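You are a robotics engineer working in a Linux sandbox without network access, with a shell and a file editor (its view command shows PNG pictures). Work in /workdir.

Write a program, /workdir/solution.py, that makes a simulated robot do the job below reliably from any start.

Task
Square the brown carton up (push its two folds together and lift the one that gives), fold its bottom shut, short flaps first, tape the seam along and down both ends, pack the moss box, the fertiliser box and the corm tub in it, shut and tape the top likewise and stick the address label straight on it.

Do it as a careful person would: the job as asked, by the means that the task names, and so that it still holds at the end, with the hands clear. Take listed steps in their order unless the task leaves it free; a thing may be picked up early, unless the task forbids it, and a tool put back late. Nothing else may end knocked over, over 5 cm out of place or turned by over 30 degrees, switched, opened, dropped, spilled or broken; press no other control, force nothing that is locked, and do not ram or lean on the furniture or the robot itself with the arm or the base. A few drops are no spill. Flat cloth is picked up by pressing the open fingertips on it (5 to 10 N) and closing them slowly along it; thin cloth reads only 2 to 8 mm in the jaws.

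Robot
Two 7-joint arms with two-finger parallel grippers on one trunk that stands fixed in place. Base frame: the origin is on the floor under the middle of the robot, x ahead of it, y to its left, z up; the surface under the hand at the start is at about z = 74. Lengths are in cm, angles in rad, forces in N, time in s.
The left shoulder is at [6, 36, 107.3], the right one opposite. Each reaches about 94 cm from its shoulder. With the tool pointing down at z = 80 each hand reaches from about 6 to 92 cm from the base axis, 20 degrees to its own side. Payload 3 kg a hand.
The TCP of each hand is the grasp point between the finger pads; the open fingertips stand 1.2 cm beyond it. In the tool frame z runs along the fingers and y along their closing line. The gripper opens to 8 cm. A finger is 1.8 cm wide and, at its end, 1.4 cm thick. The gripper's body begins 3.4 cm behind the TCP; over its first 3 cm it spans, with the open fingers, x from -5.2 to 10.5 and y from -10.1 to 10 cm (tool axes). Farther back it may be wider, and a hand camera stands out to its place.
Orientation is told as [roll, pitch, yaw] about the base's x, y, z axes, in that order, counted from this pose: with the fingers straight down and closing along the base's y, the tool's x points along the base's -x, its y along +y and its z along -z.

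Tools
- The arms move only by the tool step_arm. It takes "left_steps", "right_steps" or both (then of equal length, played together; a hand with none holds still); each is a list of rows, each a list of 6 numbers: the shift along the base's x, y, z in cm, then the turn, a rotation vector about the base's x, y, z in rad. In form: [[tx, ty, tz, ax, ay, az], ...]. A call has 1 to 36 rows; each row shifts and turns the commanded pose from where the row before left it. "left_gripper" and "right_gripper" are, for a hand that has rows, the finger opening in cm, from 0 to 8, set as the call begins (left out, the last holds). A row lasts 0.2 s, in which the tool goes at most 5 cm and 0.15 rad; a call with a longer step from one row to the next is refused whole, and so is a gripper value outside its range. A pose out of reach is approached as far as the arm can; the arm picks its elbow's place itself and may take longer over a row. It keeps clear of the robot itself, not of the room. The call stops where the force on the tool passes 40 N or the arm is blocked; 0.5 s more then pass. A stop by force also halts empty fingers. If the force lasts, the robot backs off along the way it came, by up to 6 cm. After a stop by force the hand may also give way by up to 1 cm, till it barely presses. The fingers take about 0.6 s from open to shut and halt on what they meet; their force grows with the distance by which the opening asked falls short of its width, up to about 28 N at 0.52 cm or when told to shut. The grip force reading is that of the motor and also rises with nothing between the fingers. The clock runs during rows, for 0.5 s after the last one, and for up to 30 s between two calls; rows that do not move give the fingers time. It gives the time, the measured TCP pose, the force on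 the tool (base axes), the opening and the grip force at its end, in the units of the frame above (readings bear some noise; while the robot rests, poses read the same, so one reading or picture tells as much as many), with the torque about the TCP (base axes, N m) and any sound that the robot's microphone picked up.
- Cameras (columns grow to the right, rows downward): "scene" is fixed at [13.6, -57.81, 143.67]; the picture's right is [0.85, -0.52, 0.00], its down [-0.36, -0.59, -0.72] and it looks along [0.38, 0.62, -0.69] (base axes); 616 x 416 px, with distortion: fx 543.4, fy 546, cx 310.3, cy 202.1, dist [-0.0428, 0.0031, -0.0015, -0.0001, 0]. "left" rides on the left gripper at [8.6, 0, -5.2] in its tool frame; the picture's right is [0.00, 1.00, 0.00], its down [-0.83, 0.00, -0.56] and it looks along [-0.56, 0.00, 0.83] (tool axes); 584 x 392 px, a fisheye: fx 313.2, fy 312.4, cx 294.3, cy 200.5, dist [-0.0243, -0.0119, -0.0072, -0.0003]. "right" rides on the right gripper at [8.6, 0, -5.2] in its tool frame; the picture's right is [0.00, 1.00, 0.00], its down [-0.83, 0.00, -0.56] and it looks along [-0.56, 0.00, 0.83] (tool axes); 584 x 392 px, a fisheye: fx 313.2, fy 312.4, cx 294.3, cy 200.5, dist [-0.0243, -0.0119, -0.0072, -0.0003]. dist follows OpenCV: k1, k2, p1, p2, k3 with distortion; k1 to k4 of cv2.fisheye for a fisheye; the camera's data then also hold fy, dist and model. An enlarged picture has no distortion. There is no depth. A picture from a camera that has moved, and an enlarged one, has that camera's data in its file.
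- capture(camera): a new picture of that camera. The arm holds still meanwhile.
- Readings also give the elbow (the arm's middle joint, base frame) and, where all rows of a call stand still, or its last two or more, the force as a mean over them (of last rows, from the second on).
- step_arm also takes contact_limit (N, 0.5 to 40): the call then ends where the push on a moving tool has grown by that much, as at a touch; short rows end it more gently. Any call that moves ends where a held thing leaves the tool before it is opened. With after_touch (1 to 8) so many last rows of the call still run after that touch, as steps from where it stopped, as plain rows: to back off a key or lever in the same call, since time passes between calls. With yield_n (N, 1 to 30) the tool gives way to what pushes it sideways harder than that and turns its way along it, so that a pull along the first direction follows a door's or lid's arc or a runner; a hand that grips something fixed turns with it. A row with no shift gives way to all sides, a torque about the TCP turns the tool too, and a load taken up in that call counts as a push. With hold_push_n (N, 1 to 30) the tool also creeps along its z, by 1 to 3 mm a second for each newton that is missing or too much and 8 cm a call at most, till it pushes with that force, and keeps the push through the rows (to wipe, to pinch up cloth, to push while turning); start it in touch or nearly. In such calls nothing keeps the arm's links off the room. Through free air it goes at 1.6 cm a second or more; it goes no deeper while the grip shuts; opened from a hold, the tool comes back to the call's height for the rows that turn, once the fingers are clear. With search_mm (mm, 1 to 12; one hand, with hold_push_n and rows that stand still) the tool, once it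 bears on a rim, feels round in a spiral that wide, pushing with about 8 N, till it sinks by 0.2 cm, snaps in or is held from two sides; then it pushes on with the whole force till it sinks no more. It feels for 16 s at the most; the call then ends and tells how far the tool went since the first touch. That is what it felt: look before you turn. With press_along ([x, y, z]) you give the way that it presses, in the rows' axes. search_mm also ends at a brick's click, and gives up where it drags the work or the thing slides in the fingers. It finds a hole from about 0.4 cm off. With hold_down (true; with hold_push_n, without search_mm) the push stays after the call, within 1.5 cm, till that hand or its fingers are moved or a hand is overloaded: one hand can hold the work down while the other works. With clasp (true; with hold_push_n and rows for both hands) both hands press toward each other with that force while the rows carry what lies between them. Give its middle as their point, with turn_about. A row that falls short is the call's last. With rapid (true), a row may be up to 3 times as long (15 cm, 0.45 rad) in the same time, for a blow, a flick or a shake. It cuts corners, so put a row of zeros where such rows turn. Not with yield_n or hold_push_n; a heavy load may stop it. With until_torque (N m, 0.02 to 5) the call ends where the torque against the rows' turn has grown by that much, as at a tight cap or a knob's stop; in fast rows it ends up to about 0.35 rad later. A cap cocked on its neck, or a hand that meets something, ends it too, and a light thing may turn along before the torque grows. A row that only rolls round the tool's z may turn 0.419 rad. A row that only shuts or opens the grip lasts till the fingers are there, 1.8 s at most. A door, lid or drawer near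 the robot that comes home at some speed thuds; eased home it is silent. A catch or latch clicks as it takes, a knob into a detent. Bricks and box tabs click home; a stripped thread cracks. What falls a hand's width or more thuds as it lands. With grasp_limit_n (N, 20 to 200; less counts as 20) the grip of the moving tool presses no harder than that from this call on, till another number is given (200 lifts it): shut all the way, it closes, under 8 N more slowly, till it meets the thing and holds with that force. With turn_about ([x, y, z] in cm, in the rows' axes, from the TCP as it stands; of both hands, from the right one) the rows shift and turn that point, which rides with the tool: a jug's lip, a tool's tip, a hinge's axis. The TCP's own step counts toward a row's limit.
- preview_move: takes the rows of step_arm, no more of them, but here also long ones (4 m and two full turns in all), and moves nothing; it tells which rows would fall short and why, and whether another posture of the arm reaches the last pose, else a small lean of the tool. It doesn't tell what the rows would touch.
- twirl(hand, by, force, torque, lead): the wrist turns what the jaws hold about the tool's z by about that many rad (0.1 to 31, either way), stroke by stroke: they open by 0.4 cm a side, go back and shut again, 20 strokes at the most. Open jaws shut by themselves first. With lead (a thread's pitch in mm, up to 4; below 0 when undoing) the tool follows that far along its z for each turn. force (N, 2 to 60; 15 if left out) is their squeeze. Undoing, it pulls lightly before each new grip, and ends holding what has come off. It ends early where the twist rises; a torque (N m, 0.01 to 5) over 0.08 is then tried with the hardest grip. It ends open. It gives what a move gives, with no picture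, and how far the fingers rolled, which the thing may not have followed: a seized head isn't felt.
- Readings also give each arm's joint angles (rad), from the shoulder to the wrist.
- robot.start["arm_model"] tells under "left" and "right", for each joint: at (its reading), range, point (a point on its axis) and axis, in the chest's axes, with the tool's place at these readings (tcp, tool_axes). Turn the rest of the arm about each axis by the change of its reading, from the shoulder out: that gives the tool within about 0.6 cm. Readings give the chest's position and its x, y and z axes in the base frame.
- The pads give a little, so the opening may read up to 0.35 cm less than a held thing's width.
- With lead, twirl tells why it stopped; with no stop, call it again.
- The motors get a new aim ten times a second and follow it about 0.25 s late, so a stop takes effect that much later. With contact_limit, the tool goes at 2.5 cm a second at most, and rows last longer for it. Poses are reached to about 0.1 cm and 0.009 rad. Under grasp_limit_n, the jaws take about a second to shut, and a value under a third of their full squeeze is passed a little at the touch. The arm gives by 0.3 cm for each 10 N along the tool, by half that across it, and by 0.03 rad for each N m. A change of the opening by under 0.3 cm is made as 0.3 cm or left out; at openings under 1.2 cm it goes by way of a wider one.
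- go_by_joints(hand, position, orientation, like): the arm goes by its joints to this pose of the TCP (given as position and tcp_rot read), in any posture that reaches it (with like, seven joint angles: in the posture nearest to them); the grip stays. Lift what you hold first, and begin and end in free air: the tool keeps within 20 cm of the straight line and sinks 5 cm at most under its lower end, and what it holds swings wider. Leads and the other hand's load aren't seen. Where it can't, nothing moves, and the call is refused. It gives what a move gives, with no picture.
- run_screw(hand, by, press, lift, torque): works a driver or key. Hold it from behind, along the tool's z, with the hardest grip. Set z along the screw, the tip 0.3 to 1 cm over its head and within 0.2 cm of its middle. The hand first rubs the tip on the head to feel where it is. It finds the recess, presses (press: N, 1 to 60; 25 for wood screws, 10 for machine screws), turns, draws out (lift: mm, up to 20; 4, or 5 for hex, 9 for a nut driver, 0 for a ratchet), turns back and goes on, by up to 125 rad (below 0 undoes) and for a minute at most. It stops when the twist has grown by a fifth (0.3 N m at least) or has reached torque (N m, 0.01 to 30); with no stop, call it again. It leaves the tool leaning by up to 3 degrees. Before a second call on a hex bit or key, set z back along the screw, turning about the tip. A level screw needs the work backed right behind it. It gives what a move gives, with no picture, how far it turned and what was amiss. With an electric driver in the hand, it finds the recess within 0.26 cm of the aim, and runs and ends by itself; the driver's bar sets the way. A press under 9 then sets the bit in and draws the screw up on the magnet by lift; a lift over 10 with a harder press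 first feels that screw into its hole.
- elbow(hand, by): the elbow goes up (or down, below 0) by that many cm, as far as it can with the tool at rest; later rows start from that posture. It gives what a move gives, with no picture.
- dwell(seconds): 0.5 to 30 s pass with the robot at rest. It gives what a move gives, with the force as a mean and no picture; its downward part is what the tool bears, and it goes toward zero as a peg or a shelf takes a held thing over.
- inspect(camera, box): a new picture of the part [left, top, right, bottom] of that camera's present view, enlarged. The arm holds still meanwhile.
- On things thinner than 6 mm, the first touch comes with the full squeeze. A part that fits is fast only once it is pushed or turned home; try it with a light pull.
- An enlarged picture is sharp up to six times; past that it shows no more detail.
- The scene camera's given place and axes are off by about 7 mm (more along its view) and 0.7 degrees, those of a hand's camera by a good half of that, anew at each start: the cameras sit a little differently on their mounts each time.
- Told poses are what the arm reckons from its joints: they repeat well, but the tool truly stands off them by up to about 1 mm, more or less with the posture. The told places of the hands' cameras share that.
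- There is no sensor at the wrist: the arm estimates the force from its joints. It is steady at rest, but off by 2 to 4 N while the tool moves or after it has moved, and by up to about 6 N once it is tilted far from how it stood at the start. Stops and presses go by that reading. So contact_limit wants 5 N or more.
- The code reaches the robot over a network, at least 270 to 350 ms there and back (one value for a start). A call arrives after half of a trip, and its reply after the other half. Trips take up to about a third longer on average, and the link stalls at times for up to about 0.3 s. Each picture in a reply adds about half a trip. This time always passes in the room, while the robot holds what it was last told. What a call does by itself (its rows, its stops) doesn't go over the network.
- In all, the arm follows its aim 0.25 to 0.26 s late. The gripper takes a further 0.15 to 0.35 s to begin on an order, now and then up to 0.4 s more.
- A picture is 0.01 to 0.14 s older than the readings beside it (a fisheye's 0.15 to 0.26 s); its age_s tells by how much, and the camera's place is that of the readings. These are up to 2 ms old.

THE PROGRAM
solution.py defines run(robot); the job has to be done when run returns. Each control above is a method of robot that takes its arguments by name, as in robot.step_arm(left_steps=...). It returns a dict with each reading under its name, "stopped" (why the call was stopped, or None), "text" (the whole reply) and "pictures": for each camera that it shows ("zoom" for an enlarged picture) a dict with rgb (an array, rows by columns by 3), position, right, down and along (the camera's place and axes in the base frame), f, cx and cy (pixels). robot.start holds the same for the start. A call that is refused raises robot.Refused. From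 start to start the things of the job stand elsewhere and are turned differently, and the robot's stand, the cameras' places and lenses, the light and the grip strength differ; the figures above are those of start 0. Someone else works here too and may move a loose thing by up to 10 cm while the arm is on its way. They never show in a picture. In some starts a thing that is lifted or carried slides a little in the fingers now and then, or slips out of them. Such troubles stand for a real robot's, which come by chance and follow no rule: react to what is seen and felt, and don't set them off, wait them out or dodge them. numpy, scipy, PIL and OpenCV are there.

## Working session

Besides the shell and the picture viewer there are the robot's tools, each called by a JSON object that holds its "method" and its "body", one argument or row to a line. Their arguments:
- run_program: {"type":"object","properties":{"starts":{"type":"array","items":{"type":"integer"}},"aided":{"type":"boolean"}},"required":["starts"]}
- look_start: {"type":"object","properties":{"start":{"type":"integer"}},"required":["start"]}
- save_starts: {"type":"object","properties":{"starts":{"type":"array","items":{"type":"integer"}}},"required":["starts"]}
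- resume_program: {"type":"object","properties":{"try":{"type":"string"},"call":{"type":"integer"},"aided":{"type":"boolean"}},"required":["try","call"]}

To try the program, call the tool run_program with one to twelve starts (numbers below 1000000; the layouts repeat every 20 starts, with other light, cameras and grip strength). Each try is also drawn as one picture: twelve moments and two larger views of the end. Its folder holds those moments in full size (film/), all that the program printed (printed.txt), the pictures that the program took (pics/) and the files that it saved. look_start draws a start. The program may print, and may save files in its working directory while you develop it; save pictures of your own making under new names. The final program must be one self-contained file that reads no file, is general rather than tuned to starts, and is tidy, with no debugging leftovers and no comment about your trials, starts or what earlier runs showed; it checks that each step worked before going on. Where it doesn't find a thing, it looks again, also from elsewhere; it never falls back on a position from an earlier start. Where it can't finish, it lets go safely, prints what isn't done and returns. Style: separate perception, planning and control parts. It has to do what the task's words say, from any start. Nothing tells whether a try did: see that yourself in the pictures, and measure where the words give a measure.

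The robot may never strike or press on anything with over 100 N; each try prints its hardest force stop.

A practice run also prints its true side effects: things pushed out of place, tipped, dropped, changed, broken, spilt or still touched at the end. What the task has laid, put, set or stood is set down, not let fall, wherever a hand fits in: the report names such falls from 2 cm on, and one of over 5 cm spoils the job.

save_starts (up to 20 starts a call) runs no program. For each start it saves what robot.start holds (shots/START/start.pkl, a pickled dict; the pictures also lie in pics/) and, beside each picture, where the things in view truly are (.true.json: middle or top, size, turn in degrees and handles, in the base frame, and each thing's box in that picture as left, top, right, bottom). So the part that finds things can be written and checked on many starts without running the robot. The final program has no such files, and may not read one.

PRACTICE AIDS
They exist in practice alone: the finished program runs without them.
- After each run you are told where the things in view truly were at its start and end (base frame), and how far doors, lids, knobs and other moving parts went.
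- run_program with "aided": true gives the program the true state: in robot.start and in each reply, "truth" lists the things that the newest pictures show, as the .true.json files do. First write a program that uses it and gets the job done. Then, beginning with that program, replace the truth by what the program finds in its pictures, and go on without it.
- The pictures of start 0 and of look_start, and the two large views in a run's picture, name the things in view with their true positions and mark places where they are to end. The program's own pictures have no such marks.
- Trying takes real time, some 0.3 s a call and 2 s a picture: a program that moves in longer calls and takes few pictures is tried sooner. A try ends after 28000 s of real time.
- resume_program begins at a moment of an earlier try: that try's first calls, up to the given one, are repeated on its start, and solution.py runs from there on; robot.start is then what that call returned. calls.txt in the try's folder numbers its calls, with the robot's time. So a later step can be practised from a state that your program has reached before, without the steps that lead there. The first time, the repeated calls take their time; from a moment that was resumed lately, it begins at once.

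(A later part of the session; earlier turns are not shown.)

{"method": "run_program", "body": {
  "starts": [162,168,179,160,161,163,164,166],
  "aided": true
}}

```text
start 162: the program ran to its end; ended at 1361 s after 567 calls; force stops 0; side effects: none; picture: runs/092_start162/film.png
truly, at the start (base frame, cm): brown carton middle [36.2, -9.4, 74.2], turned -55.0 degrees; moss box middle [33.6, 20.3, 76.0], turned 119.0 degrees; brown carton inside top [32.9, -11.6, 80.8], turned -55.0 degrees; fertiliser box middle [39.5, 9.3, 75.5], turned -134.0 degrees; corm tub middle [29.9, 9.4, 76.6], turned -114.0 degrees; address label middle [49.5, 16.5, 81.5], turned -100.0 degrees; label feeder middle [53.5, 15.8, 77.7], turned -100.0 degrees; brown carton back top flap middle [50.0, -15.5, 75.0], turned to 0.0 degrees (shut 90.0, open 0.0); brown carton back wall middle [43.6, -20.0, 75.0], turned to 178.0 degrees (shut 90.0, open 0.0); brown carton left top flap middle [40.3, -2.2, 74.8], turned to 0.0 degrees (shut 90.0, open 0.0); brown carton front top flap middle [42.6, -4.9, 74.2], turned to 0.0 degrees (shut 90.0, open 0.0); brown carton right bottom flap middle [39.4, -27.2, 74.4], turned to -0.0 degrees (shut 90.0, open 0.0); brown carton back bottom flap middle [37.1, -24.5, 75.0], turned to 0.0 degrees (shut 90.0, open 0.0); carton leaflet middle [76.4, -2.9, 87.3], turned -95.0 degrees; green tape gun middle [44.8, -42.8, 76.9], turned -15.0 degrees; brown carton left wall middle [34.2, -6.5, 74.8], turned to 2.0 degrees (shut 90.0, open 0.0)
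truly, at the end (base frame, cm): brown carton middle [55.7, -13.4, 78.7], turned -102.0 degrees; address label middle [46.0, -12.3, 83.5], turned 167.0 degrees; square post middle [58.3, -59.5, 83.2], turned -90.0 degrees; square post middle [51.7, -59.5, 83.2], turned -90.0 degrees; post holder middle [55.0, -59.5, 75.4], turned -90.0 degrees; seedling pot middle [43.0, -59.5, 78.0], turned -170.0 degrees; green tape gun middle [44.9, -42.9, 76.9], turned -15.0 degrees; lamp leaflet middle [73.9, -79.0, 87.3], turned -90.0 degrees; label feeder middle [53.5, 15.8, 77.7], turned -100.0 degrees; seedling pot middle [34.5, -59.5, 78.0], turned 170.0 degrees; lamp bar middle [55.5, -79.0, 74.7], turned -90.0 degrees; lamp base middle [44.5, -79.0, 75.9], turned -90.0 degrees; brown carton left top flap middle [50.7, -5.4, 82.9], turned to 89.9 degrees (shut 90.0, open 0.0); brown carton left wall middle [51.3, -2.1, 78.7], turned to 89.3 degrees (shut 90.0, open 0.0); light module middle [29.6, -65.2, 74.9], turned 90.0 degrees; brown carton back top flap middle [45.9, -11.4, 83.3], turned to 90.3 degrees (shut 90.0, open 0.0)
truly, parts that move: brown carton back top flap turns from 90 (shut) to 0 (open) degrees: 0 at the start, -98.9 to 90.5 on the way, 90.3 at the end; brown carton back wall turns from 90 (shut) to 0 (open) degrees: 178 at the start, 45.1 to 178 on the way, 90.7 at the end; brown carton left top flap turns from 90 (shut) to 0 (open) degrees: 0 at the start, -4.3 to 113.8 on the way, 89.9 at the end; brown carton front top flap turns from 90 (shut) to 0 (open) degrees: 0 at the start, -100.4 to 90.4 on the way, 90.2 at the end; brown carton right bottom flap turns from 90 (shut) to 0 (open) degrees: -0 at the start, -0 to 133.9 on the way, 89.6 at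 the end; brown carton back bottom flap turns from 90 (shut) to 0 (open) degrees: 0 at the start, -0.6 to 90.4 on the way, 90 at the end; brown carton left wall turns from 90 (shut) to 0 (open) degrees: 2 at the start, 2 to 134.9 on the way, 89.3 at the end; brown carton right top flap turns from 90 (shut) to 0 (open) degrees: -0 at the start, -0 to 99.5 on the way, 89.9 at the end

start 168: the program ran to its end; ended at 1270 s after 523 calls; force stops 0; side effects: none; picture: runs/092_start168/film.png
truly, at the start (base frame, cm): brown carton middle [38.4, -1.8, 74.2], turned -97.0 degrees; moss box middle [41.9, 27.0, 76.0], turned 51.0 degrees; brown carton inside top [34.4, -1.3, 80.8], turned -97.0 degrees; fertiliser box middle [46.9, 14.4, 75.5], turned 150.0 degrees; corm tub middle [34.7, 15.5, 76.6], turned -114.0 degrees; address label middle [56.6, 24.0, 81.5], turned -94.0 degrees; carton leaflet middle [80.3, -2.9, 87.3], turned -93.0 degrees; brown carton back top flap middle [44.6, -15.7, 75.0], turned to 0.0 degrees (shut 90.0, open 0.0); label feeder middle [60.6, 23.7, 77.7], turned -94.0 degrees; brown carton front top flap middle [46.2, -2.8, 74.2], turned to 0.0 degrees (shut 90.0, open 0.0); brown carton left top flap middle [46.2, 0.7, 74.8], turned to 0.0 degrees (shut 90.0, open 0.0); brown carton back wall middle [36.7, -14.7, 75.0], turned to 178.0 degrees (shut 90.0, open 0.0); green tape gun middle [48.8, -37.5, 76.9], turned -14.0 degrees; brown carton left wall middle [38.8, 1.7, 74.8], turned to 2.0 degrees (shut 90.0, open 0.0); brown carton back bottom flap middle [28.9, -13.7, 75.0], turned to 0.0 degrees (shut 90.0, open 0.0); brown carton front bottom flap middle [30.5, -0.8, 74.2], turned to 0.0 degrees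 (shut 90.0, open 0.0)
truly, at the end (base frame, cm): brown carton middle [57.7, -9.2, 78.7], turned -101.0 degrees; address label middle [48.0, -8.0, 83.5], turned 168.0 degrees; square post middle [56.7, -54.5, 83.2], turned -90.0 degrees; square post middle [63.3, -54.5, 83.2], turned -90.0 degrees; seedling pot middle [48.0, -54.5, 78.0], turned -170.0 degrees; post holder middle [60.0, -54.5, 75.4], turned -90.0 degrees; seedling pot middle [39.5, -54.5, 78.0], turned 170.0 degrees; green tape gun middle [49.0, -37.5, 76.9], turned -14.0 degrees; lamp bar middle [60.5, -74.0, 74.7], turned -90.0 degrees; lamp leaflet middle [78.9, -74.0, 87.3], turned -90.0 degrees; lamp base middle [49.5, -74.0, 75.9], turned -90.0 degrees; light module middle [34.6, -60.2, 74.9], turned 90.0 degrees; label feeder middle [60.6, 23.7, 77.7], turned -94.0 degrees; brown carton left top flap middle [52.5, -1.2, 82.9], turned to 89.9 degrees (shut 90.0, open 0.0); pot saucer middle [37.5, -74.0, 75.7], turned -90.0 degrees; brown carton left wall middle [53.2, 2.1, 78.7], turned to 89.7 degrees (shut 90.0, open 0.0)
truly, parts that move: brown carton back top flap turns from 90 (shut) to 0 (open) degrees: 0 at the start, -97.4 to 90.5 on the way, 90.3 at the end; brown carton front top flap turns from 90 (shut) to 0 (open) degrees: 0 at the start, -99.1 to 90.4 on the way, 90.2 at the end; brown carton left top flap turns from 90 (shut) to 0 (open) degrees: 0 at the start, -4.4 to 111.7 on the way, 89.9 at the end; brown carton back wall turns from 90 (shut) to 0 (open) degrees: 178 at the start, 45.1 to 178 on the way, 90.3 at the end; brown carton left wall turns from 90 (shut) to 0 (open) degrees: 2 at the start, 2 to 134.9 on the way, 89.7 at the end; brown carton back bottom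 flap turns from 90 (shut) to 0 (open) degrees: 0 at the start, -0.2 to 90.4 on the way, 90 at the end; brown carton front bottom flap turns from 90 (shut) to 0 (open) degrees: 0 at the start, -0.4 to 90.4 on the way, 90 at the end; brown carton left bottom flap turns from 90 (shut) to 0 (open) degrees: 0 at the start, -4.3 to 132.9 on the way, 89.6 at the end

start 179: the program ran to its end; ended at 1372 s after 559 calls; force stops 0; side effects: none; picture: runs/092_start179/film.png
truly, at the start (base frame, cm): brown carton middle [54.5, -12.5, 74.2], turned -89.0 degrees; moss box middle [44.6, 6.3, 76.0], turned -68.0 degrees; brown carton inside top [50.5, -12.6, 80.8], turned -89.0 degrees; fertiliser box middle [55.1, 5.8, 75.5], turned -96.0 degrees; corm tub middle [37.6, -10.2, 76.6], turned -108.0 degrees; address label middle [62.1, 8.6, 81.5], turned -101.0 degrees; label feeder middle [66.1, 7.8, 77.7], turned -101.0 degrees; green tape gun middle [54.0, -43.3, 76.9], turned 17.0 degrees; brown carton back wall middle [54.7, -25.5, 75.0], turned to 178.0 degrees (shut 90.0, open 0.0); brown carton back top flap middle [62.6, -25.4, 75.0], turned to 0.0 degrees (shut 90.0, open 0.0); brown carton back bottom flap middle [46.9, -25.7, 75.0], turned to 0.0 degrees (shut 90.0, open 0.0); brown carton front top flap middle [62.4, -12.4, 74.2], turned to 0.0 degrees (shut 90.0, open 0.0); brown carton front bottom flap middle [46.6, -12.7, 74.2], turned to 0.0 degrees (shut 90.0, open 0.0); brown carton left wall middle [54.4, -9.0, 74.8], turned to 2.0 degrees (shut 90.0, open 0.0); brown carton left top flap middle [61.9, -8.9, 74.8], turned to 0.0 degrees (shut 90.0, open 0.0); brown carton left bottom flap middle [46.9, -9.2, 74.8],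 turned to 0.0 degrees (shut 90.0, open 0.0)
truly, at the end (base frame, cm): brown carton middle [57.3, -15.2, 78.7], turned -102.0 degrees; address label middle [47.5, -13.8, 83.5], turned 168.0 degrees; square post middle [61.7, -69.5, 83.2], turned -90.0 degrees; square post middle [68.3, -69.5, 83.2], turned -90.0 degrees; seedling pot middle [53.0, -69.5, 78.0], turned -170.0 degrees; green tape gun middle [54.1, -43.2, 76.9], turned 16.0 degrees; seedling pot middle [44.5, -69.5, 78.0], turned 170.0 degrees; post holder middle [65.0, -69.5, 75.4], turned -90.0 degrees; light module middle [39.6, -75.2, 74.9], turned 90.0 degrees; brown carton left top flap middle [52.3, -7.3, 82.9], turned to 90.0 degrees (shut 90.0, open 0.0); brown carton left wall middle [52.9, -4.1, 78.7], turned to 87.9 degrees (shut 90.0, open 0.0); brown carton back top flap middle [47.4, -13.6, 83.3], turned to 90.3 degrees (shut 90.0, open 0.0); brown carton right top flap middle [49.2, -20.7, 82.9], turned to 90.0 degrees (shut 90.0, open 0.0); brown carton right wall middle [48.6, -24.0, 78.7], turned to 87.9 degrees (shut 90.0, open 0.0)
truly, parts that move: brown carton back wall turns from 90 (shut) to 0 (open) degrees: 178 at the start, 45.1 to 178 on the way, 92.1 at the end; brown carton back top flap turns from 90 (shut) to 0 (open) degrees: 0 at the start, -97.6 to 90.4 on the way, 90.3 at the end; brown carton back bottom flap turns from 90 (shut) to 0 (open) degrees: 0 at the start, -0.1 to 90.4 on the way, 90 at the end; brown carton front top flap turns from 90 (shut) to 0 (open) degrees: 0 at the start, -102.2 to 90.4 on the way, 90.2 at the end; brown carton front bottom flap turns from 90 (shut) to 0 (open) degrees: 0 at the start, 0 to 90.4 on the way, 90 at the end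; brown carton left wall turns from 90 (shut) to 0 (open) degrees: 2 at the start, 2 to 134.9 on the way, 87.9 at the end; brown carton left top flap turns from 90 (shut) to 0 (open) degrees: 0 at the start, -4.4 to 113.1 on the way, 90 at the end; brown carton left bottom flap turns from 90 (shut) to 0 (open) degrees: 0 at the start, -4.3 to 134.2 on the way, 89.6 at the end

start 160: the program ran to its end; ended at 1208 s after 508 calls; force stops 0; side effects: none; picture: runs/092_start160/film.png
truly, at the start (base frame, cm): brown carton middle [44.9, -3.1, 74.2], turned -95.0 degrees; moss box middle [38.7, 23.1, 76.0], turned 105.0 degrees; brown carton inside top [41.0, -2.8, 80.8], turned -95.0 degrees; fertiliser box middle [36.7, 14.6, 75.5], turned -27.0 degrees; corm tub middle [47.7, 14.8, 76.6], turned 159.0 degrees; address label middle [57.0, 14.5, 81.5], turned -89.0 degrees; carton leaflet middle [81.7, -11.5, 87.3], turned -93.0 degrees; label feeder middle [61.0, 14.6, 77.7], turned -89.0 degrees; brown carton back top flap middle [51.7, -16.7, 75.0], turned to 0.0 degrees (shut 90.0, open 0.0); brown carton front top flap middle [52.8, -3.7, 74.2], turned to 0.0 degrees (shut 90.0, open 0.0); brown carton left top flap middle [52.7, -0.2, 74.8], turned to 0.0 degrees (shut 90.0, open 0.0); brown carton back wall middle [43.9, -16.0, 75.0], turned to 178.0 degrees (shut 90.0, open 0.0); brown carton left wall middle [45.2, 0.4, 74.8], turned to 2.0 degrees (shut 90.0, open 0.0); brown carton left bottom flap middle [37.7, 1.0, 74.8], turned to 0.0 degrees (shut 90.0, open 0.0); green tape gun middle [54.8, -42.3, 76.9], turned -3.0 degrees; brown carton back bottom flap middle [36.0, -15.4, 75.0], turned to 0.0 degrees (shut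 90.0, open 0.0)
truly, at the end (base frame, cm): brown carton middle [59.0, -14.3, 78.7], turned -101.0 degrees; address label middle [49.0, -13.4, 83.5], turned 170.0 degrees; square post middle [56.7, -59.5, 83.2], turned -90.0 degrees; square post middle [63.3, -59.5, 83.2], turned -90.0 degrees; seedling pot middle [48.0, -59.5, 78.0], turned -170.0 degrees; post holder middle [60.0, -59.5, 75.4], turned -90.0 degrees; green tape gun middle [55.0, -42.3, 76.9], turned -3.0 degrees; seedling pot middle [39.5, -59.5, 78.0], turned 170.0 degrees; lamp bar middle [60.5, -79.0, 74.7], turned -90.0 degrees; lamp leaflet middle [78.9, -79.0, 87.3], turned -90.0 degrees; lamp base middle [49.5, -79.0, 75.9], turned -90.0 degrees; light module middle [34.6, -65.2, 74.9], turned 90.0 degrees; label feeder middle [61.0, 14.6, 77.7], turned -89.0 degrees; brown carton left top flap middle [53.8, -6.3, 82.9], turned to 89.9 degrees (shut 90.0, open 0.0); brown carton left wall middle [54.4, -3.1, 78.7], turned to 89.3 degrees (shut 90.0, open 0.0); pot saucer middle [37.5, -79.0, 75.7], turned -90.0 degrees
truly, parts that move: brown carton back top flap turns from 90 (shut) to 0 (open) degrees: 0 at the start, -98.6 to 90.5 on the way, 90.3 at the end; brown carton front top flap turns from 90 (shut) to 0 (open) degrees: 0 at the start, -100.1 to 90.4 on the way, 90.2 at the end; brown carton left top flap turns from 90 (shut) to 0 (open) degrees: 0 at the start, -4.4 to 113.7 on the way, 89.9 at the end; brown carton back wall turns from 90 (shut) to 0 (open) degrees: 178 at the start, 45.3 to 178 on the way, 90.7 at the end; brown carton left wall turns from 90 (shut) to 0 (open) degrees: 2 at the start, 2 to 134.7 on the way, 89.3 at the end; brown carton left bottom flap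 turns from 90 (shut) to 0 (open) degrees: 0 at the start, -4.4 to 133.5 on the way, 89.6 at the end; brown carton back bottom flap turns from 90 (shut) to 0 (open) degrees: 0 at the start, -0.8 to 90.4 on the way, 90 at the end; brown carton front bottom flap turns from 90 (shut) to 0 (open) degrees: 0 at the start, -0.2 to 90.4 on the way, 90 at the end

start 161: the program ran to its end; ended at 1278 s after 533 calls; force stops 1, the hardest at 40 N; side effects: none; picture: runs/092_start161/film.png
truly, at the start (base frame, cm): brown carton middle [61.1, -18.2, 74.2], turned -107.0 degrees; moss box middle [57.4, -1.3, 76.0], turned -88.0 degrees; brown carton inside top [57.3, -17.0, 80.8], turned -107.0 degrees; fertiliser box middle [59.2, 9.7, 75.5], turned 144.0 degrees; corm tub middle [46.7, -4.7, 76.6], turned -18.0 degrees; address label middle [70.0, 8.5, 81.5], turned -92.0 degrees; brown carton back wall middle [57.2, -30.6, 75.0], turned to 178.0 degrees (shut 90.0, open 0.0); brown carton right wall middle [56.1, -33.9, 74.4], turned to 2.0 degrees (shut 90.0, open 0.0); brown carton back bottom flap middle [49.7, -28.2, 75.0], turned to 0.0 degrees (shut 90.0, open 0.0); brown carton back top flap middle [64.7, -32.9, 75.0], turned to 0.0 degrees (shut 90.0, open 0.0); brown carton front bottom flap middle [53.5, -15.8, 74.2], turned to 0.0 degrees (shut 90.0, open 0.0); label feeder middle [74.0, 8.4, 77.7], turned -92.0 degrees; brown carton left wall middle [62.1, -14.8, 74.8], turned to 2.0 degrees (shut 90.0, open 0.0); brown carton front top flap middle [68.6, -20.5, 74.2], turned to 0.0 degrees (shut 90.0, open 0.0); green tape gun middle [60.5, -52.8, 76.9], turned -8.0 degrees; brown carton left bottom flap middle [55.0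, -12.6, 74.8], turned to 0.0 degrees (shut 90.0, open 0.0)
truly, at the end (base frame, cm): brown carton middle [57.2, -18.4, 78.7], turned -104.0 degrees; address label middle [47.2, -16.8, 83.5], turned 166.0 degrees; square post middle [66.7, -69.5, 83.2], turned -90.0 degrees; green tape gun middle [60.6, -52.7, 76.9], turned -8.0 degrees; square post middle [73.3, -69.5, 83.2], turned -90.0 degrees; seedling pot middle [58.0, -69.5, 78.0], turned -170.0 degrees; seedling pot middle [49.5, -69.5, 78.0], turned 170.0 degrees; post holder middle [70.0, -69.5, 75.4], turned -90.0 degrees; light module middle [44.6, -75.2, 74.9], turned 90.0 degrees; brown carton left top flap middle [52.5, -10.4, 82.9], turned to 90.0 degrees (shut 90.0, open 0.0); brown carton right top flap middle [48.9, -23.7, 82.9], turned to 90.0 degrees (shut 90.0, open 0.0); brown carton right wall middle [48.2, -26.9, 78.7], turned to 87.7 degrees (shut 90.0, open 0.0); brown carton left wall middle [53.1, -7.1, 78.7], turned to 87.7 degrees (shut 90.0, open 0.0); brown carton back top flap middle [47.4, -16.5, 83.3], turned to 90.3 degrees (shut 90.0, open 0.0)
truly, parts that move: brown carton back wall turns from 90 (shut) to 0 (open) degrees: 178 at the start, 45.1 to 178 on the way, 92.3 at the end; brown carton right wall turns from 90 (shut) to 0 (open) degrees: 2 at the start, 2 to 134.9 on the way, 87.7 at the end; brown carton back bottom flap turns from 90 (shut) to 0 (open) degrees: 0 at the start, -1.4 to 90.4 on the way, 90 at the end; brown carton back top flap turns from 90 (shut) to 0 (open) degrees: 0 at the start, -98.5 to 90.4 on the way, 90.3 at the end; brown carton front bottom flap turns from 90 (shut) to 0 (open) degrees: 0 at the start, 0 to 90.4 on the way, 90 at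 the end; brown carton left wall turns from 90 (shut) to 0 (open) degrees: 2 at the start, 2 to 134.9 on the way, 87.7 at the end; brown carton front top flap turns from 90 (shut) to 0 (open) degrees: 0 at the start, -100.9 to 90.4 on the way, 90.2 at the end; brown carton left bottom flap turns from 90 (shut) to 0 (open) degrees: 0 at the start, -4.4 to 134.2 on the way, 89.6 at the end

start 163: the program ran to its end; ended at 1236 s after 502 calls; force stops 0; side effects: none; picture: runs/092_start163/film.png
truly, at the start (base frame, cm): brown carton middle [64.2, -15.1, 74.2], turned -110.0 degrees; moss box middle [44.6, 11.0, 76.0], turned 62.0 degrees; brown carton inside top [60.5, -13.8, 80.8], turned -110.0 degrees; fertiliser box middle [57.2, 11.1, 75.5], turned -34.0 degrees; corm tub middle [51.7, 1.5, 76.6], turned 150.0 degrees; address label middle [67.3, 5.3, 81.5], turned -93.0 degrees; brown carton back bottom flap middle [52.3, -24.6, 75.0], turned to 0.0 degrees (shut 90.0, open 0.0); brown carton back wall middle [59.7, -27.3, 75.0], turned to 178.0 degrees (shut 90.0, open 0.0); brown carton right bottom flap middle [51.5, -28.0, 74.4], turned to -0.0 degrees (shut 90.0, open 0.0); brown carton right wall middle [58.5, -30.6, 74.4], turned to 2.0 degrees (shut 90.0, open 0.0); label feeder middle [71.3, 5.1, 77.7], turned -93.0 degrees; brown carton back top flap middle [67.1, -30.0, 75.0], turned to 0.0 degrees (shut 90.0, open 0.0); brown carton front bottom flap middle [56.8, -12.4, 74.2], turned to 0.0 degrees (shut 90.0, open 0.0); brown carton right top flap middle [65.5, -33.2, 74.4], turned to -0.0 degrees (shut 90.0, open 0.0); brown carton left bottom flap middle [58.4, -9.2, 74.8], turned to 0.0 degrees (shut 90.0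, open 0.0); brown carton left wall middle [65.4, -11.8, 74.8], turned to 2.0 degrees (shut 90.0, open 0.0)
truly, at the end (base frame, cm): brown carton middle [59.1, -18.1, 78.7], turned -103.0 degrees; address label middle [49.4, -16.5, 83.5], turned 167.0 degrees; square post middle [66.7, -69.5, 83.2], turned -90.0 degrees; square post middle [73.3, -69.5, 83.2], turned -90.0 degrees; seedling pot middle [58.0, -69.5, 78.0], turned -170.0 degrees; green tape gun middle [60.8, -46.3, 76.9], turned 7.0 degrees; seedling pot middle [49.5, -69.5, 78.0], turned 170.0 degrees; post holder middle [70.0, -69.5, 75.4], turned -90.0 degrees; light module middle [44.6, -75.2, 74.9], turned 90.0 degrees; brown carton right top flap middle [50.9, -23.4, 82.9], turned to 89.9 degrees (shut 90.0, open 0.0); brown carton left top flap middle [54.2, -10.1, 82.9], turned to 89.9 degrees (shut 90.0, open 0.0); brown carton right wall middle [50.2, -26.7, 78.7], turned to 88.4 degrees (shut 90.0, open 0.0); brown carton left wall middle [54.9, -6.8, 78.7], turned to 88.4 degrees (shut 90.0, open 0.0); brown carton back top flap middle [49.3, -16.1, 83.3], turned to 90.3 degrees (shut 90.0, open 0.0)
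truly, parts that move: brown carton back bottom flap turns from 90 (shut) to 0 (open) degrees: 0 at the start, -1.2 to 90.4 on the way, 90 at the end; brown carton back wall turns from 90 (shut) to 0 (open) degrees: 178 at the start, 45 to 178 on the way, 91.6 at the end; brown carton right bottom flap turns from 90 (shut) to 0 (open) degrees: -0 at the start, -0 to 133.8 on the way, 89.6 at the end; brown carton right wall turns from 90 (shut) to 0 (open) degrees: 2 at the start, 2 to 135 on the way, 88.4 at the end; brown carton back top flap turns from 90 (shut) to 0 (open) degrees: 0 at the start, -97.7 to 90.4 on the way, 90.3 at the end; brown carton front bottom flap turns from 90 (shut) to 0 (open) degrees: 0 at the start, 0 to 90.4 on the way, 90 at the end; brown carton right top flap turns from 90 (shut) to 0 (open) degrees: -0 at the start, -0 to 99.3 on the way, 89.9 at the end; brown carton left bottom flap turns from 90 (shut) to 0 (open) degrees: 0 at the start, -4.5 to 133.8 on the way, 89.6 at the end

start 164: the program ran to its end; ended at 1299 s after 561 calls; force stops 0; side effects: none; picture: runs/092_start164/film.png
truly, at the start (base frame, cm): brown carton middle [46.9, -16.6, 74.2], turned -93.0 degrees; moss box middle [41.5, 11.4, 76.0], turned -105.0 degrees; brown carton inside top [42.9, -16.3, 80.8], turned -93.0 degrees; fertiliser box middle [43.0, 2.5, 75.5], turned -102.0 degrees; corm tub middle [34.5, -0.7, 76.6], turned 114.0 degrees; address label middle [54.9, 8.0, 81.5], turned -92.0 degrees; label feeder middle [58.9, 7.8, 77.7], turned -92.0 degrees; brown carton back top flap middle [54.0, -30.0, 75.0], turned to 0.0 degrees (shut 90.0, open 0.0); brown carton back wall middle [46.1, -29.5, 75.0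], turned to 178.0 degrees (shut 90.0, open 0.0); brown carton right wall middle [45.9, -33.1, 74.4], turned to 2.0 degrees (shut 90.0, open 0.0); green tape gun middle [49.6, -46.6, 76.9], turned 4.0 degrees; brown carton front top flap middle [54.8, -17.1, 74.2], turned to 0.0 degrees (shut 90.0, open 0.0); brown carton left top flap middle [54.6, -13.5, 74.8], turned to 0.0 degrees (shut 90.0, open 0.0); brown carton back bottom flap middle [38.2, -29.1, 75.0], turned to 0.0 degrees (shut 90.0, open 0.0); brown carton right bottom flap middle [38.4, -32.6, 74.4], turned to -0.0 degrees (shut 90.0, open 0.0); brown carton left wall middle [47.1, -13.1, 74.8], turned to 2.0 degrees (shut 90.0, open 0.0)
truly, at the end (base frame, cm): brown carton middle [58.7, -18.0, 78.7], turned -102.0 degrees; address label middle [49.0, -16.9, 83.5], turned 168.0 degrees; square post middle [56.7, -69.5, 83.2], turned -90.0 degrees; square post middle [63.3, -69.5, 83.2], turned -90.0 degrees; green tape gun middle [49.6, -46.5, 76.9], turned 3.0 degrees; seedling pot middle [48.0, -69.5, 78.0], turned -170.0 degrees; post holder middle [60.0, -69.5, 75.4], turned -90.0 degrees; seedling pot middle [39.5, -69.5, 78.0], turned 170.0 degrees; label feeder middle [58.8, 7.9, 77.7], turned -92.0 degrees; brown carton left top flap middle [53.7, -10.2, 82.9], turned to 90.0 degrees (shut 90.0, open 0.0); brown carton right top flap middle [50.5, -23.6, 82.9], turned to 90.0 degrees (shut 90.0, open 0.0); brown carton right wall middle [49.9, -26.8, 78.7], turned to 87.3 degrees (shut 90.0, open 0.0); light module middle [34.6, -75.2, 74.9], turned 90.0 degrees; brown carton left wall middle [54.3, -6.9, 78.7], turned to 87.3 degrees (shut 90.0, open 0.0); brown carton back top flap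 middle [48.7, -16.4, 83.3], turned to 90.3 degrees (shut 90.0, open 0.0)
truly, parts that move: brown carton back top flap turns from 90 (shut) to 0 (open) degrees: 0 at the start, -97.9 to 90.4 on the way, 90.3 at the end; brown carton back wall turns from 90 (shut) to 0 (open) degrees: 178 at the start, 45.2 to 178 on the way, 92.7 at the end; brown carton right wall turns from 90 (shut) to 0 (open) degrees: 2 at the start, 2 to 134.8 on the way, 87.3 at the end; brown carton front top flap turns from 90 (shut) to 0 (open) degrees: 0 at the start, -99.7 to 90.4 on the way, 90.2 at the end; brown carton left top flap turns from 90 (shut) to 0 (open) degrees: 0 at the start, -4.4 to 114.2 on the way, 90 at the end; brown carton back bottom flap turns from 90 (shut) to 0 (open) degrees: 0 at the start, -2.4 to 90.4 on the way, 90 at the end; brown carton right bottom flap turns from 90 (shut) to 0 (open) degrees: -0 at the start, -0 to 134 on the way, 89.6 at the end; brown carton left wall turns from 90 (shut) to 0 (open) degrees: 2 at the start, 2 to 134.8 on the way, 87.3 at the end

start 166: the program ran to its end; ended at 1230 s after 515 calls; force stops 0; side effects: none; picture: runs/092_start166/film.png
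truly, at the start (base frame, cm): brown carton middle [42.4, -9.9, 74.2], turned -106.0 degrees; moss box middle [34.3, 8.1, 76.0], turned 59.0 degrees; brown carton inside top [38.6, -8.8, 80.8], turned -106.0 degrees; fertiliser box middle [36.2, 17.6, 75.5], turned 103.0 degrees; corm tub middle [47.9, 5.8, 76.6], turned -69.0 degrees; address label middle [56.6, 8.3, 81.5], turned -100.0 degrees; label feeder middle [60.5, 7.6, 77.7], turned -100.0 degrees; brown carton back top flap middle [46.5, -24.5, 75.0], turned to 0.0 degrees (shut 90.0, open 0.0); brown carton right top flap middle [45.2, -27.8, 74.4], turned to -0.0 degrees (shut 90.0, open 0.0); brown carton front top flap middle [50.0, -12.0, 74.2], turned to 0.0 degrees (shut 90.0, open 0.0); brown carton left top flap middle [50.6, -8.5, 74.8], turned to 0.0 degrees (shut 90.0, open 0.0); brown carton back wall middle [38.9, -22.4, 75.0], turned to 178.0 degrees (shut 90.0, open 0.0); carton leaflet middle [82.4, -12.1, 87.3], turned -100.0 degrees; brown carton right wall middle [38.0, -25.8, 74.4], turned to 2.0 degrees (shut 90.0, open 0.0); green tape gun middle [49.0, -45.1, 76.9], turned 5.0 degrees; brown carton left wall middle [43.4, -6.5, 74.8], turned to 2.0 degrees (shut 90.0, open 0.0)
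truly, at the end (base frame, cm): brown carton middle [57.7, -17.1, 78.7], turned -103.0 degrees; address label middle [47.5, -16.0, 83.5], turned 168.0 degrees; square post middle [56.7, -64.5, 83.2], turned -90.0 degrees; square post middle [63.3, -64.5, 83.2], turned -90.0 degrees; seedling pot middle [48.0, -64.5, 78.0], turned -170.0 degrees; post holder middle [60.0, -64.5, 75.4], turned -90.0 degrees; green tape gun middle [49.2, -45.0, 76.9], turned 5.0 degrees; seedling pot middle [39.5, -64.5, 78.0], turned 170.0 degrees; light module middle [34.6, -70.2, 74.9], turned 90.0 degrees; brown carton left top flap middle [52.8, -9.1, 82.9], turned to 89.9 degrees (shut 90.0, open 0.0); label feeder middle [60.5, 7.6, 77.7], turned -100.0 degrees; lamp bar middle [60.5, -84.0, 74.7], turned -90.0 degrees; lamp leaflet middle [78.9, -84.0, 87.3], turned -90.0 degrees; lamp base middle [49.5, -84.0, 75.9], turned -90.0 degrees; brown carton right top flap middle [49.6, -22.5, 82.9], turned to 89.9 degrees (shut 90.0, open 0.0); brown carton left wall middle [53.4, -5.9, 78.7], turned to 88.1 degrees (shut 90.0, open 0.0)
truly, parts that move: brown carton back top flap turns from 90 (shut) to 0 (open) degrees: 0 at the start, -99.3 to 90.4 on the way, 90.3 at the end; brown carton right top flap turns from 90 (shut) to 0 (open) degrees: -0 at the start, -0 to 99.2 on the way, 89.9 at the end; brown carton front top flap turns from 90 (shut) to 0 (open) degrees: 0 at the start, -100.4 to 90.4 on the way, 90.2 at the end; brown carton left top flap turns from 90 (shut) to 0 (open) degrees: 0 at the start, -4.4 to 113.4 on the way, 89.9 at the end; brown carton back wall turns from 90 (shut) to 0 (open) degrees: 178 at the start, 45 to 178 on the way, 91.9 at the end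; brown carton right wall turns from 90 (shut) to 0 (open) degrees: 2 at the start, 2 to 135 on the way, 88.1 at the end; brown carton left wall turns from 90 (shut) to 0 (open) degrees: 2 at the start, 2 to 135 on the way, 88.1 at the end; brown carton right bottom flap turns from 90 (shut) to 0 (open) degrees: -0 at the start, -0 to 133.9 on the way, 89.6 at the end
```

```bash
cd /workdir; ./sm 092; grep -B6 -A3 "40 N" runs/092_start161/log.txt | cut -c1-200 | head -30
```

```text
== 092_start160 none:0  4.8 6.5 0.1 -0.2;  6.0 8.0 0.1 0.0; 
1 The job is done.
== 092_start161 none:0  4.2 6.2 0.0 0.0;  5.2 8.0 0.0 0.0; 
1 T: spread the top's long flaps:  in row 9 (left hand): the force on the tool passed its limit at 40 N (the rea
1 The job is done.
== 092_start162 none:0  4.8 6.5 -0.1 0.0;  5.0 8.0 -0.1 0.0; 
1 T: pack the moss box: the moss box is not in the jaws.
1 The job is done.
== 092_start163 none:0  4.2 6.5 -0.2 0.0;  6.0 8.0 -0.1 -0.1; 
1 The job is done.
== 092_start164 none:0  4.2 6.2 -0.1 -0.2;  3.2 8.0 -0.1 0.0; 
1 The job is done.
== 092_start166 none:0  4.5 6.8 -0.2 -0.1;  6.0 8.0 -0.1 0.0; 
1 The job is done.
== 092_start168 none:0  6.5 6.2 0.0 -0.1;  6.2 8.0 0.1 0.0; 
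1 The job is done.
== 092_start179 none:0  4.5 6.5 -0.1 0.0;  6.0 8.0 0.1 -0.1; 
1 T: tape the top:  in row 3 (right hand): the held thing left the tool; the commanded pose is now the measured 
1 The job is done.
STEP 9 spread the top's long flaps call 290 t=671
  #291 go_b travel:28 L(48.1 -15.7 99.3) F(1 -2 2) o3.01 q(0.9 0.3 0.1 2.0 -0.7 0.6 1.3)
  #292 go_b travel:28 R(56.5 -17.4 99.3) F(1 2 -3) o4.99 q(0.3 0.3 0.0 1.8 0.2 1.5 -2.7)
  #293 step spread_flaps:316 L(48.0 -15.7 93.3) F(-0 -1 0) o5.02 R(56.5 -17.4 93.3) F(2 2 -1) o4.99
  #294 step spread_flaps:317 L(48.0 -15.7 89.3) F(0 -0 -0) o5.02 R(56.6 -17.4 89.2) F(1 2 -3) o4.99
  #295 step spread_flaps:318 L(45.4 -15.1 89.7) F(5 -1 1) o5.02 R(59.4 -17.9 89.5) F(-3 2 1) o4.99 STOP stopped in row 9 (left hand): the force on the tool passed its limit a
PRINT Trouble while trying to spread the top's long flaps: a move was stopped: stopped in row 9 (left hand): the force on the tool passed its limit at 40 N (the readings are from after the stop); the 
  #296 step get_clear:664 R(60.1 -18.1 92.5) F(-5 4 -4) o4.99
  #297 step get_clear:664 R(61.4 -18.3 101.6) F(2 2 -2) o4.99
  #298 step get_clear:664 R(61.4 -18.4 111.5) F(2 2 -2) o4.99
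```

```bash
cd /workdir; sed -n 250,262p src/22_things.py; ls runs/092_start164 | grep -v '^s[0-9]' | head -40; ls runs/092_start164/film
```

```text
@dataclass
class Label(Thing):
    """The flat label, its first axis along its length."""
    z: float = 81.5
    LENGTH, WIDTH = 8.6, 5.6

    def boxes(self):
        return [upright_box(self.x, self.y, self.yaw, self.LENGTH, self.WIDTH, 0.0, floor=self.z)]


@dataclass
class Article(Thing):
    """One of the goods; size is its length, width and height as it rests."""
calls.txt
data.pkl
film
film.png
log.txt
pics
printed.txt
solution.py
state1.pkl
state10.pkl
state11.pkl
state12.pkl
state13.pkl
state14.pkl
state15.pkl
state16.pkl
state2.pkl
state3.pkl
state4.pkl
state5.pkl
state6.pkl
state7.pkl
state8.pkl
state9.pkl
00_0s.png
01_62s.png
02_100s.png
03_159s.png
04_226s.png
05_322s.png
06_444s.png
07_614s.png
08_803s.png
09_995s.png
10_1162s.png
11_1299s.png
```

View /workdir/runs/092_start164/film.png

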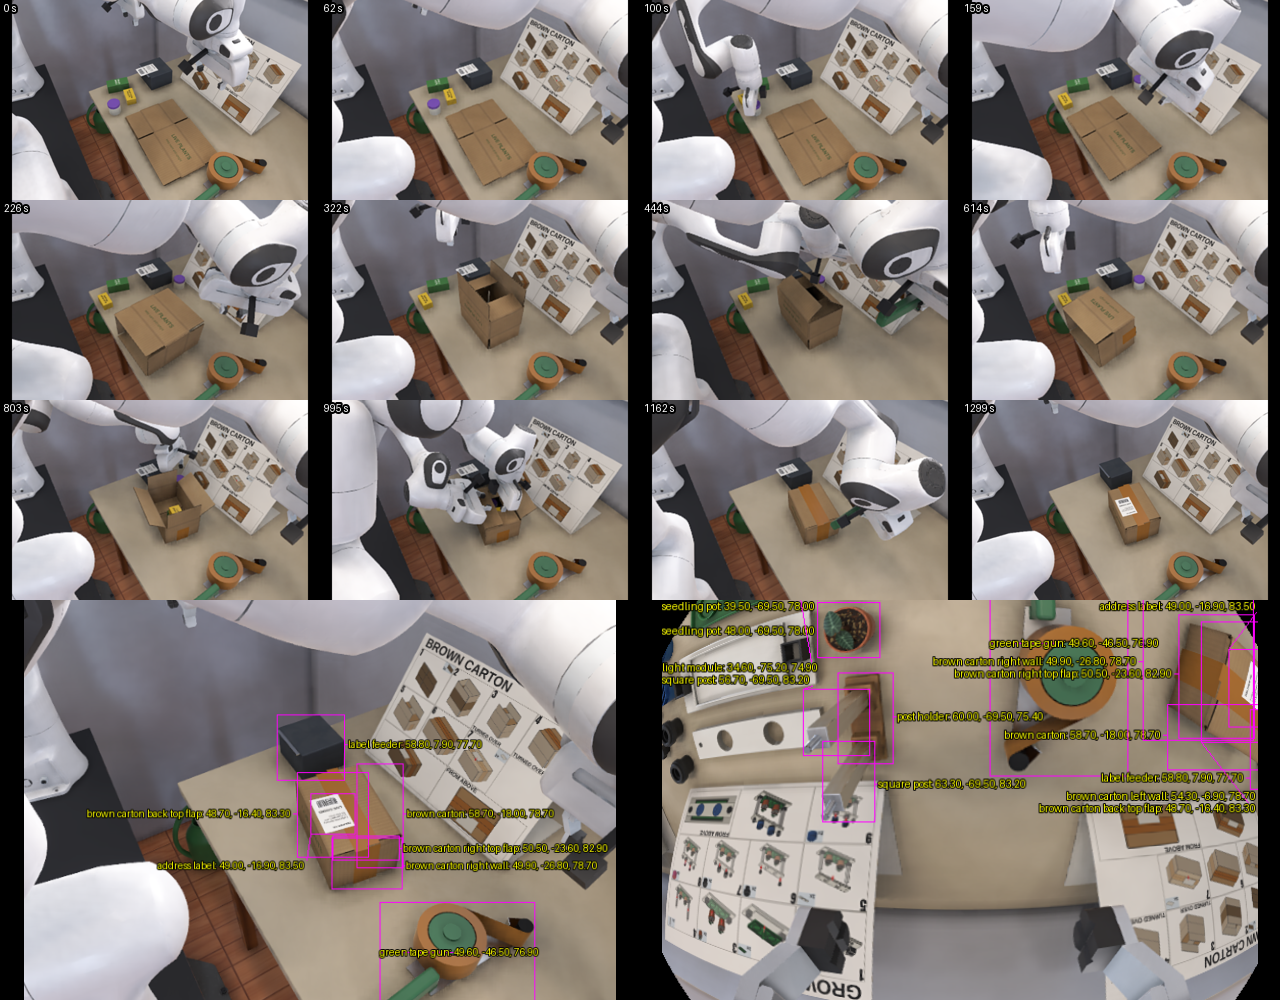

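```bash
cd /workdir; for s in 164 163; do echo == $s; awk '/STEP 15/,/STEP 16/' runs/092_start$s/log.txt | grep -E "FIT Carton|anchor|corner|start_tape|hold_shut" | cut -c1-150 | head -14; done; awk '/STEP 14/,/STEP 15/' runs/092_start164/log.txt | grep FIT | tail -1;  awk '/STEP 14/,/STEP 15/' runs/092_start163/log.txt | grep FIT | tail -1
```

```text
== 164
  #475 step hold_shut:428 L(50.6 -22.4 89.9) F(-1 -1 2) o8.01
  #476 step hold_shut:429 L(50.6 -22.5 85.8) F(-1 -2 9) o7.98
  #477 step hold_shut:430 L(50.5 -22.7 85.0) F(-2 -1 22) o8.01
  #480 step start_tape:526 R(54.9 -5.4 98.2) F(-0 -1 -2) o2.19
  #481 step anchor_tape:505 R(55.0 -5.4 98.2) F(-2 -1 -3) o2.19
  #482 step anchor_tape:507 R(54.5 -6.9 101.0) F(1 6 -1) o2.19 rip, rip
  FIT Carton  (52.3 -17.0 -102.1 0.0 90.0 90.0 90.0 90.0) v4 ERR 0.07 0.23 0.0 | z78.7 w87 T90,90,90,90 B90,90,90,90
== 163
  #412 step hold_shut:428 L(51.2 -21.7 89.9) F(2 3 1) o7.99
  #413 step hold_shut:429 L(51.4 -21.8 85.8) F(3 3 8) o7.99
  #414 step hold_shut:430 L(51.2 -21.9 84.9) F(1 4 20) o7.99
  #417 step start_tape:526 R(55.5 -4.6 98.3) F(-1 3 -4) o2.21
  #418 step anchor_tape:505 R(55.6 -4.7 98.3) F(-1 3 -4) o2.21
  #419 step anchor_tape:507 R(55.1 -6.2 100.9) F(0 6 -5) o2.21 rip, rip
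  FIT Carton  (52.8 -16.7 -103.0 0.0 90.0 90.0 90.0 90.0) v4 ERR -0.14 0.17 0.3 | z78.7 w88 T90,90,90,90 B90,90,90,90
  FIT Carton  (52.1 -17.5 -103.2 0.0 90.0 90.0 51.4 49.1) v4 ERR 0.00 0.28 0.2 | z78.7 w87 T88,88,48,50 B90,90,90,90
  FIT Carton  (52.7 -16.7 -103.2 0.0 90.0 90.0 51.4 49.9) v4 ERR -0.15 0.14 0.2 | z78.7 w88 T88,88,48,49 B90,90,90,90
```

```bash
cd /workdir; grep -n "def untaped_parts" -B22 -A22 src/22_things.py; for s in 164 163; do awk '/STEP 15/,/STEP 16/' runs/092_start$s/log.txt | grep "capt views" | tail -4 | awk '{print $1}' | tr '\n' ' '; echo; done
```

```text
360-    return fit_outline(views, "bright", [guess], 8, PRINTED)
361-
362-
363-def coloured_share(views, colour, points):
364-    """The share of a grid of points at which the views show the colour."""
365-    return float((colour_map(views, colour, points) > 0).mean())
366-
367-
368-def patch(centre, first, second):
369-    """A grid of points that reaches from the centre by the two vectors, either way."""
370-    steps = np.linspace(-1, 1, 21)
371-    return centre + steps[:, None, None] * first + steps[None, :, None] * second
372-
373-
374-def warmth(view, points, normal):
375-    """The median warmth of a patch of a face; nan if the view does not show it."""
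376-    seen = view.sample(view.free, points) > 0.9
377-    if unit(view.place - points[0, 0]) @ normal < 0.15 or seen.mean() < 0.5:
378-        return np.nan
379-    return np.median(view.sample(view.tints, points)[..., 0][seen])
380-
381-
382:def untaped_parts(carton, views):
383-    """Where the shut upper end lacks its tape, which is more orange than the card beside it unless it glares."""
384-    top, width = carton.middle + 4.8 * Z, 0.8 * carton.side
385-    spots = [("the seam", top + along * carton.along, carton.along, Z) for along in (-8, -4, 0, 4, 8)]
386-    spots += [("the %s end" % hand, top - Carton.LONG * inward - 2.5 * Z, 0.4 * Z, -inward)
387-              for hand, inward in zip(HANDS, inwards(carton))]
388-    bare = set()
389-    for name, centre, length, normal in spots:
390-        tape, card = [vec(*[warmth(view, patch(centre + side * carton.side, length, width), normal) for view in views])
391-                      for side in (0, 4.8)]
392-        if (tape < card + 0.08).any() and not (tape > card + 0.08).any():
393-            bare.add(name)
394-    return sorted(bare)
395-
396-
397-@dataclass
398-class Bench:
399-    """The table's outline and what stands round the work place."""
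400-    outline: np.ndarray
401-    surroundings: list
402-
403-    def inside(self, points):
404-        """How far points (..., 2 or 3) lie within the table's edge."""
#511 #513 #516 #518 
#452 #454 #457 #459 
```

```bash
cd /workdir; python3 - <<'E'
exec(open('dev/lib.py').read())
import cv2
ims=[]
for r,ns in (('092_start164',(511,513,516)),('092_start163',(452,454,457))):
    for n in ns:
        ims.append(cv2.imread('runs/%s/s%d.png'%(r,n))[90:330,140:460])
import numpy as np
im=np.vstack([np.hstack(ims[:3]),np.hstack(ims[3:])])
cv2.imwrite('/tmp/a.png',cv2.resize(im,None,fx=1.3,fy=1.3,interpolation=cv2.INTER_CUBIC))
E
```

```text
(no output)
```

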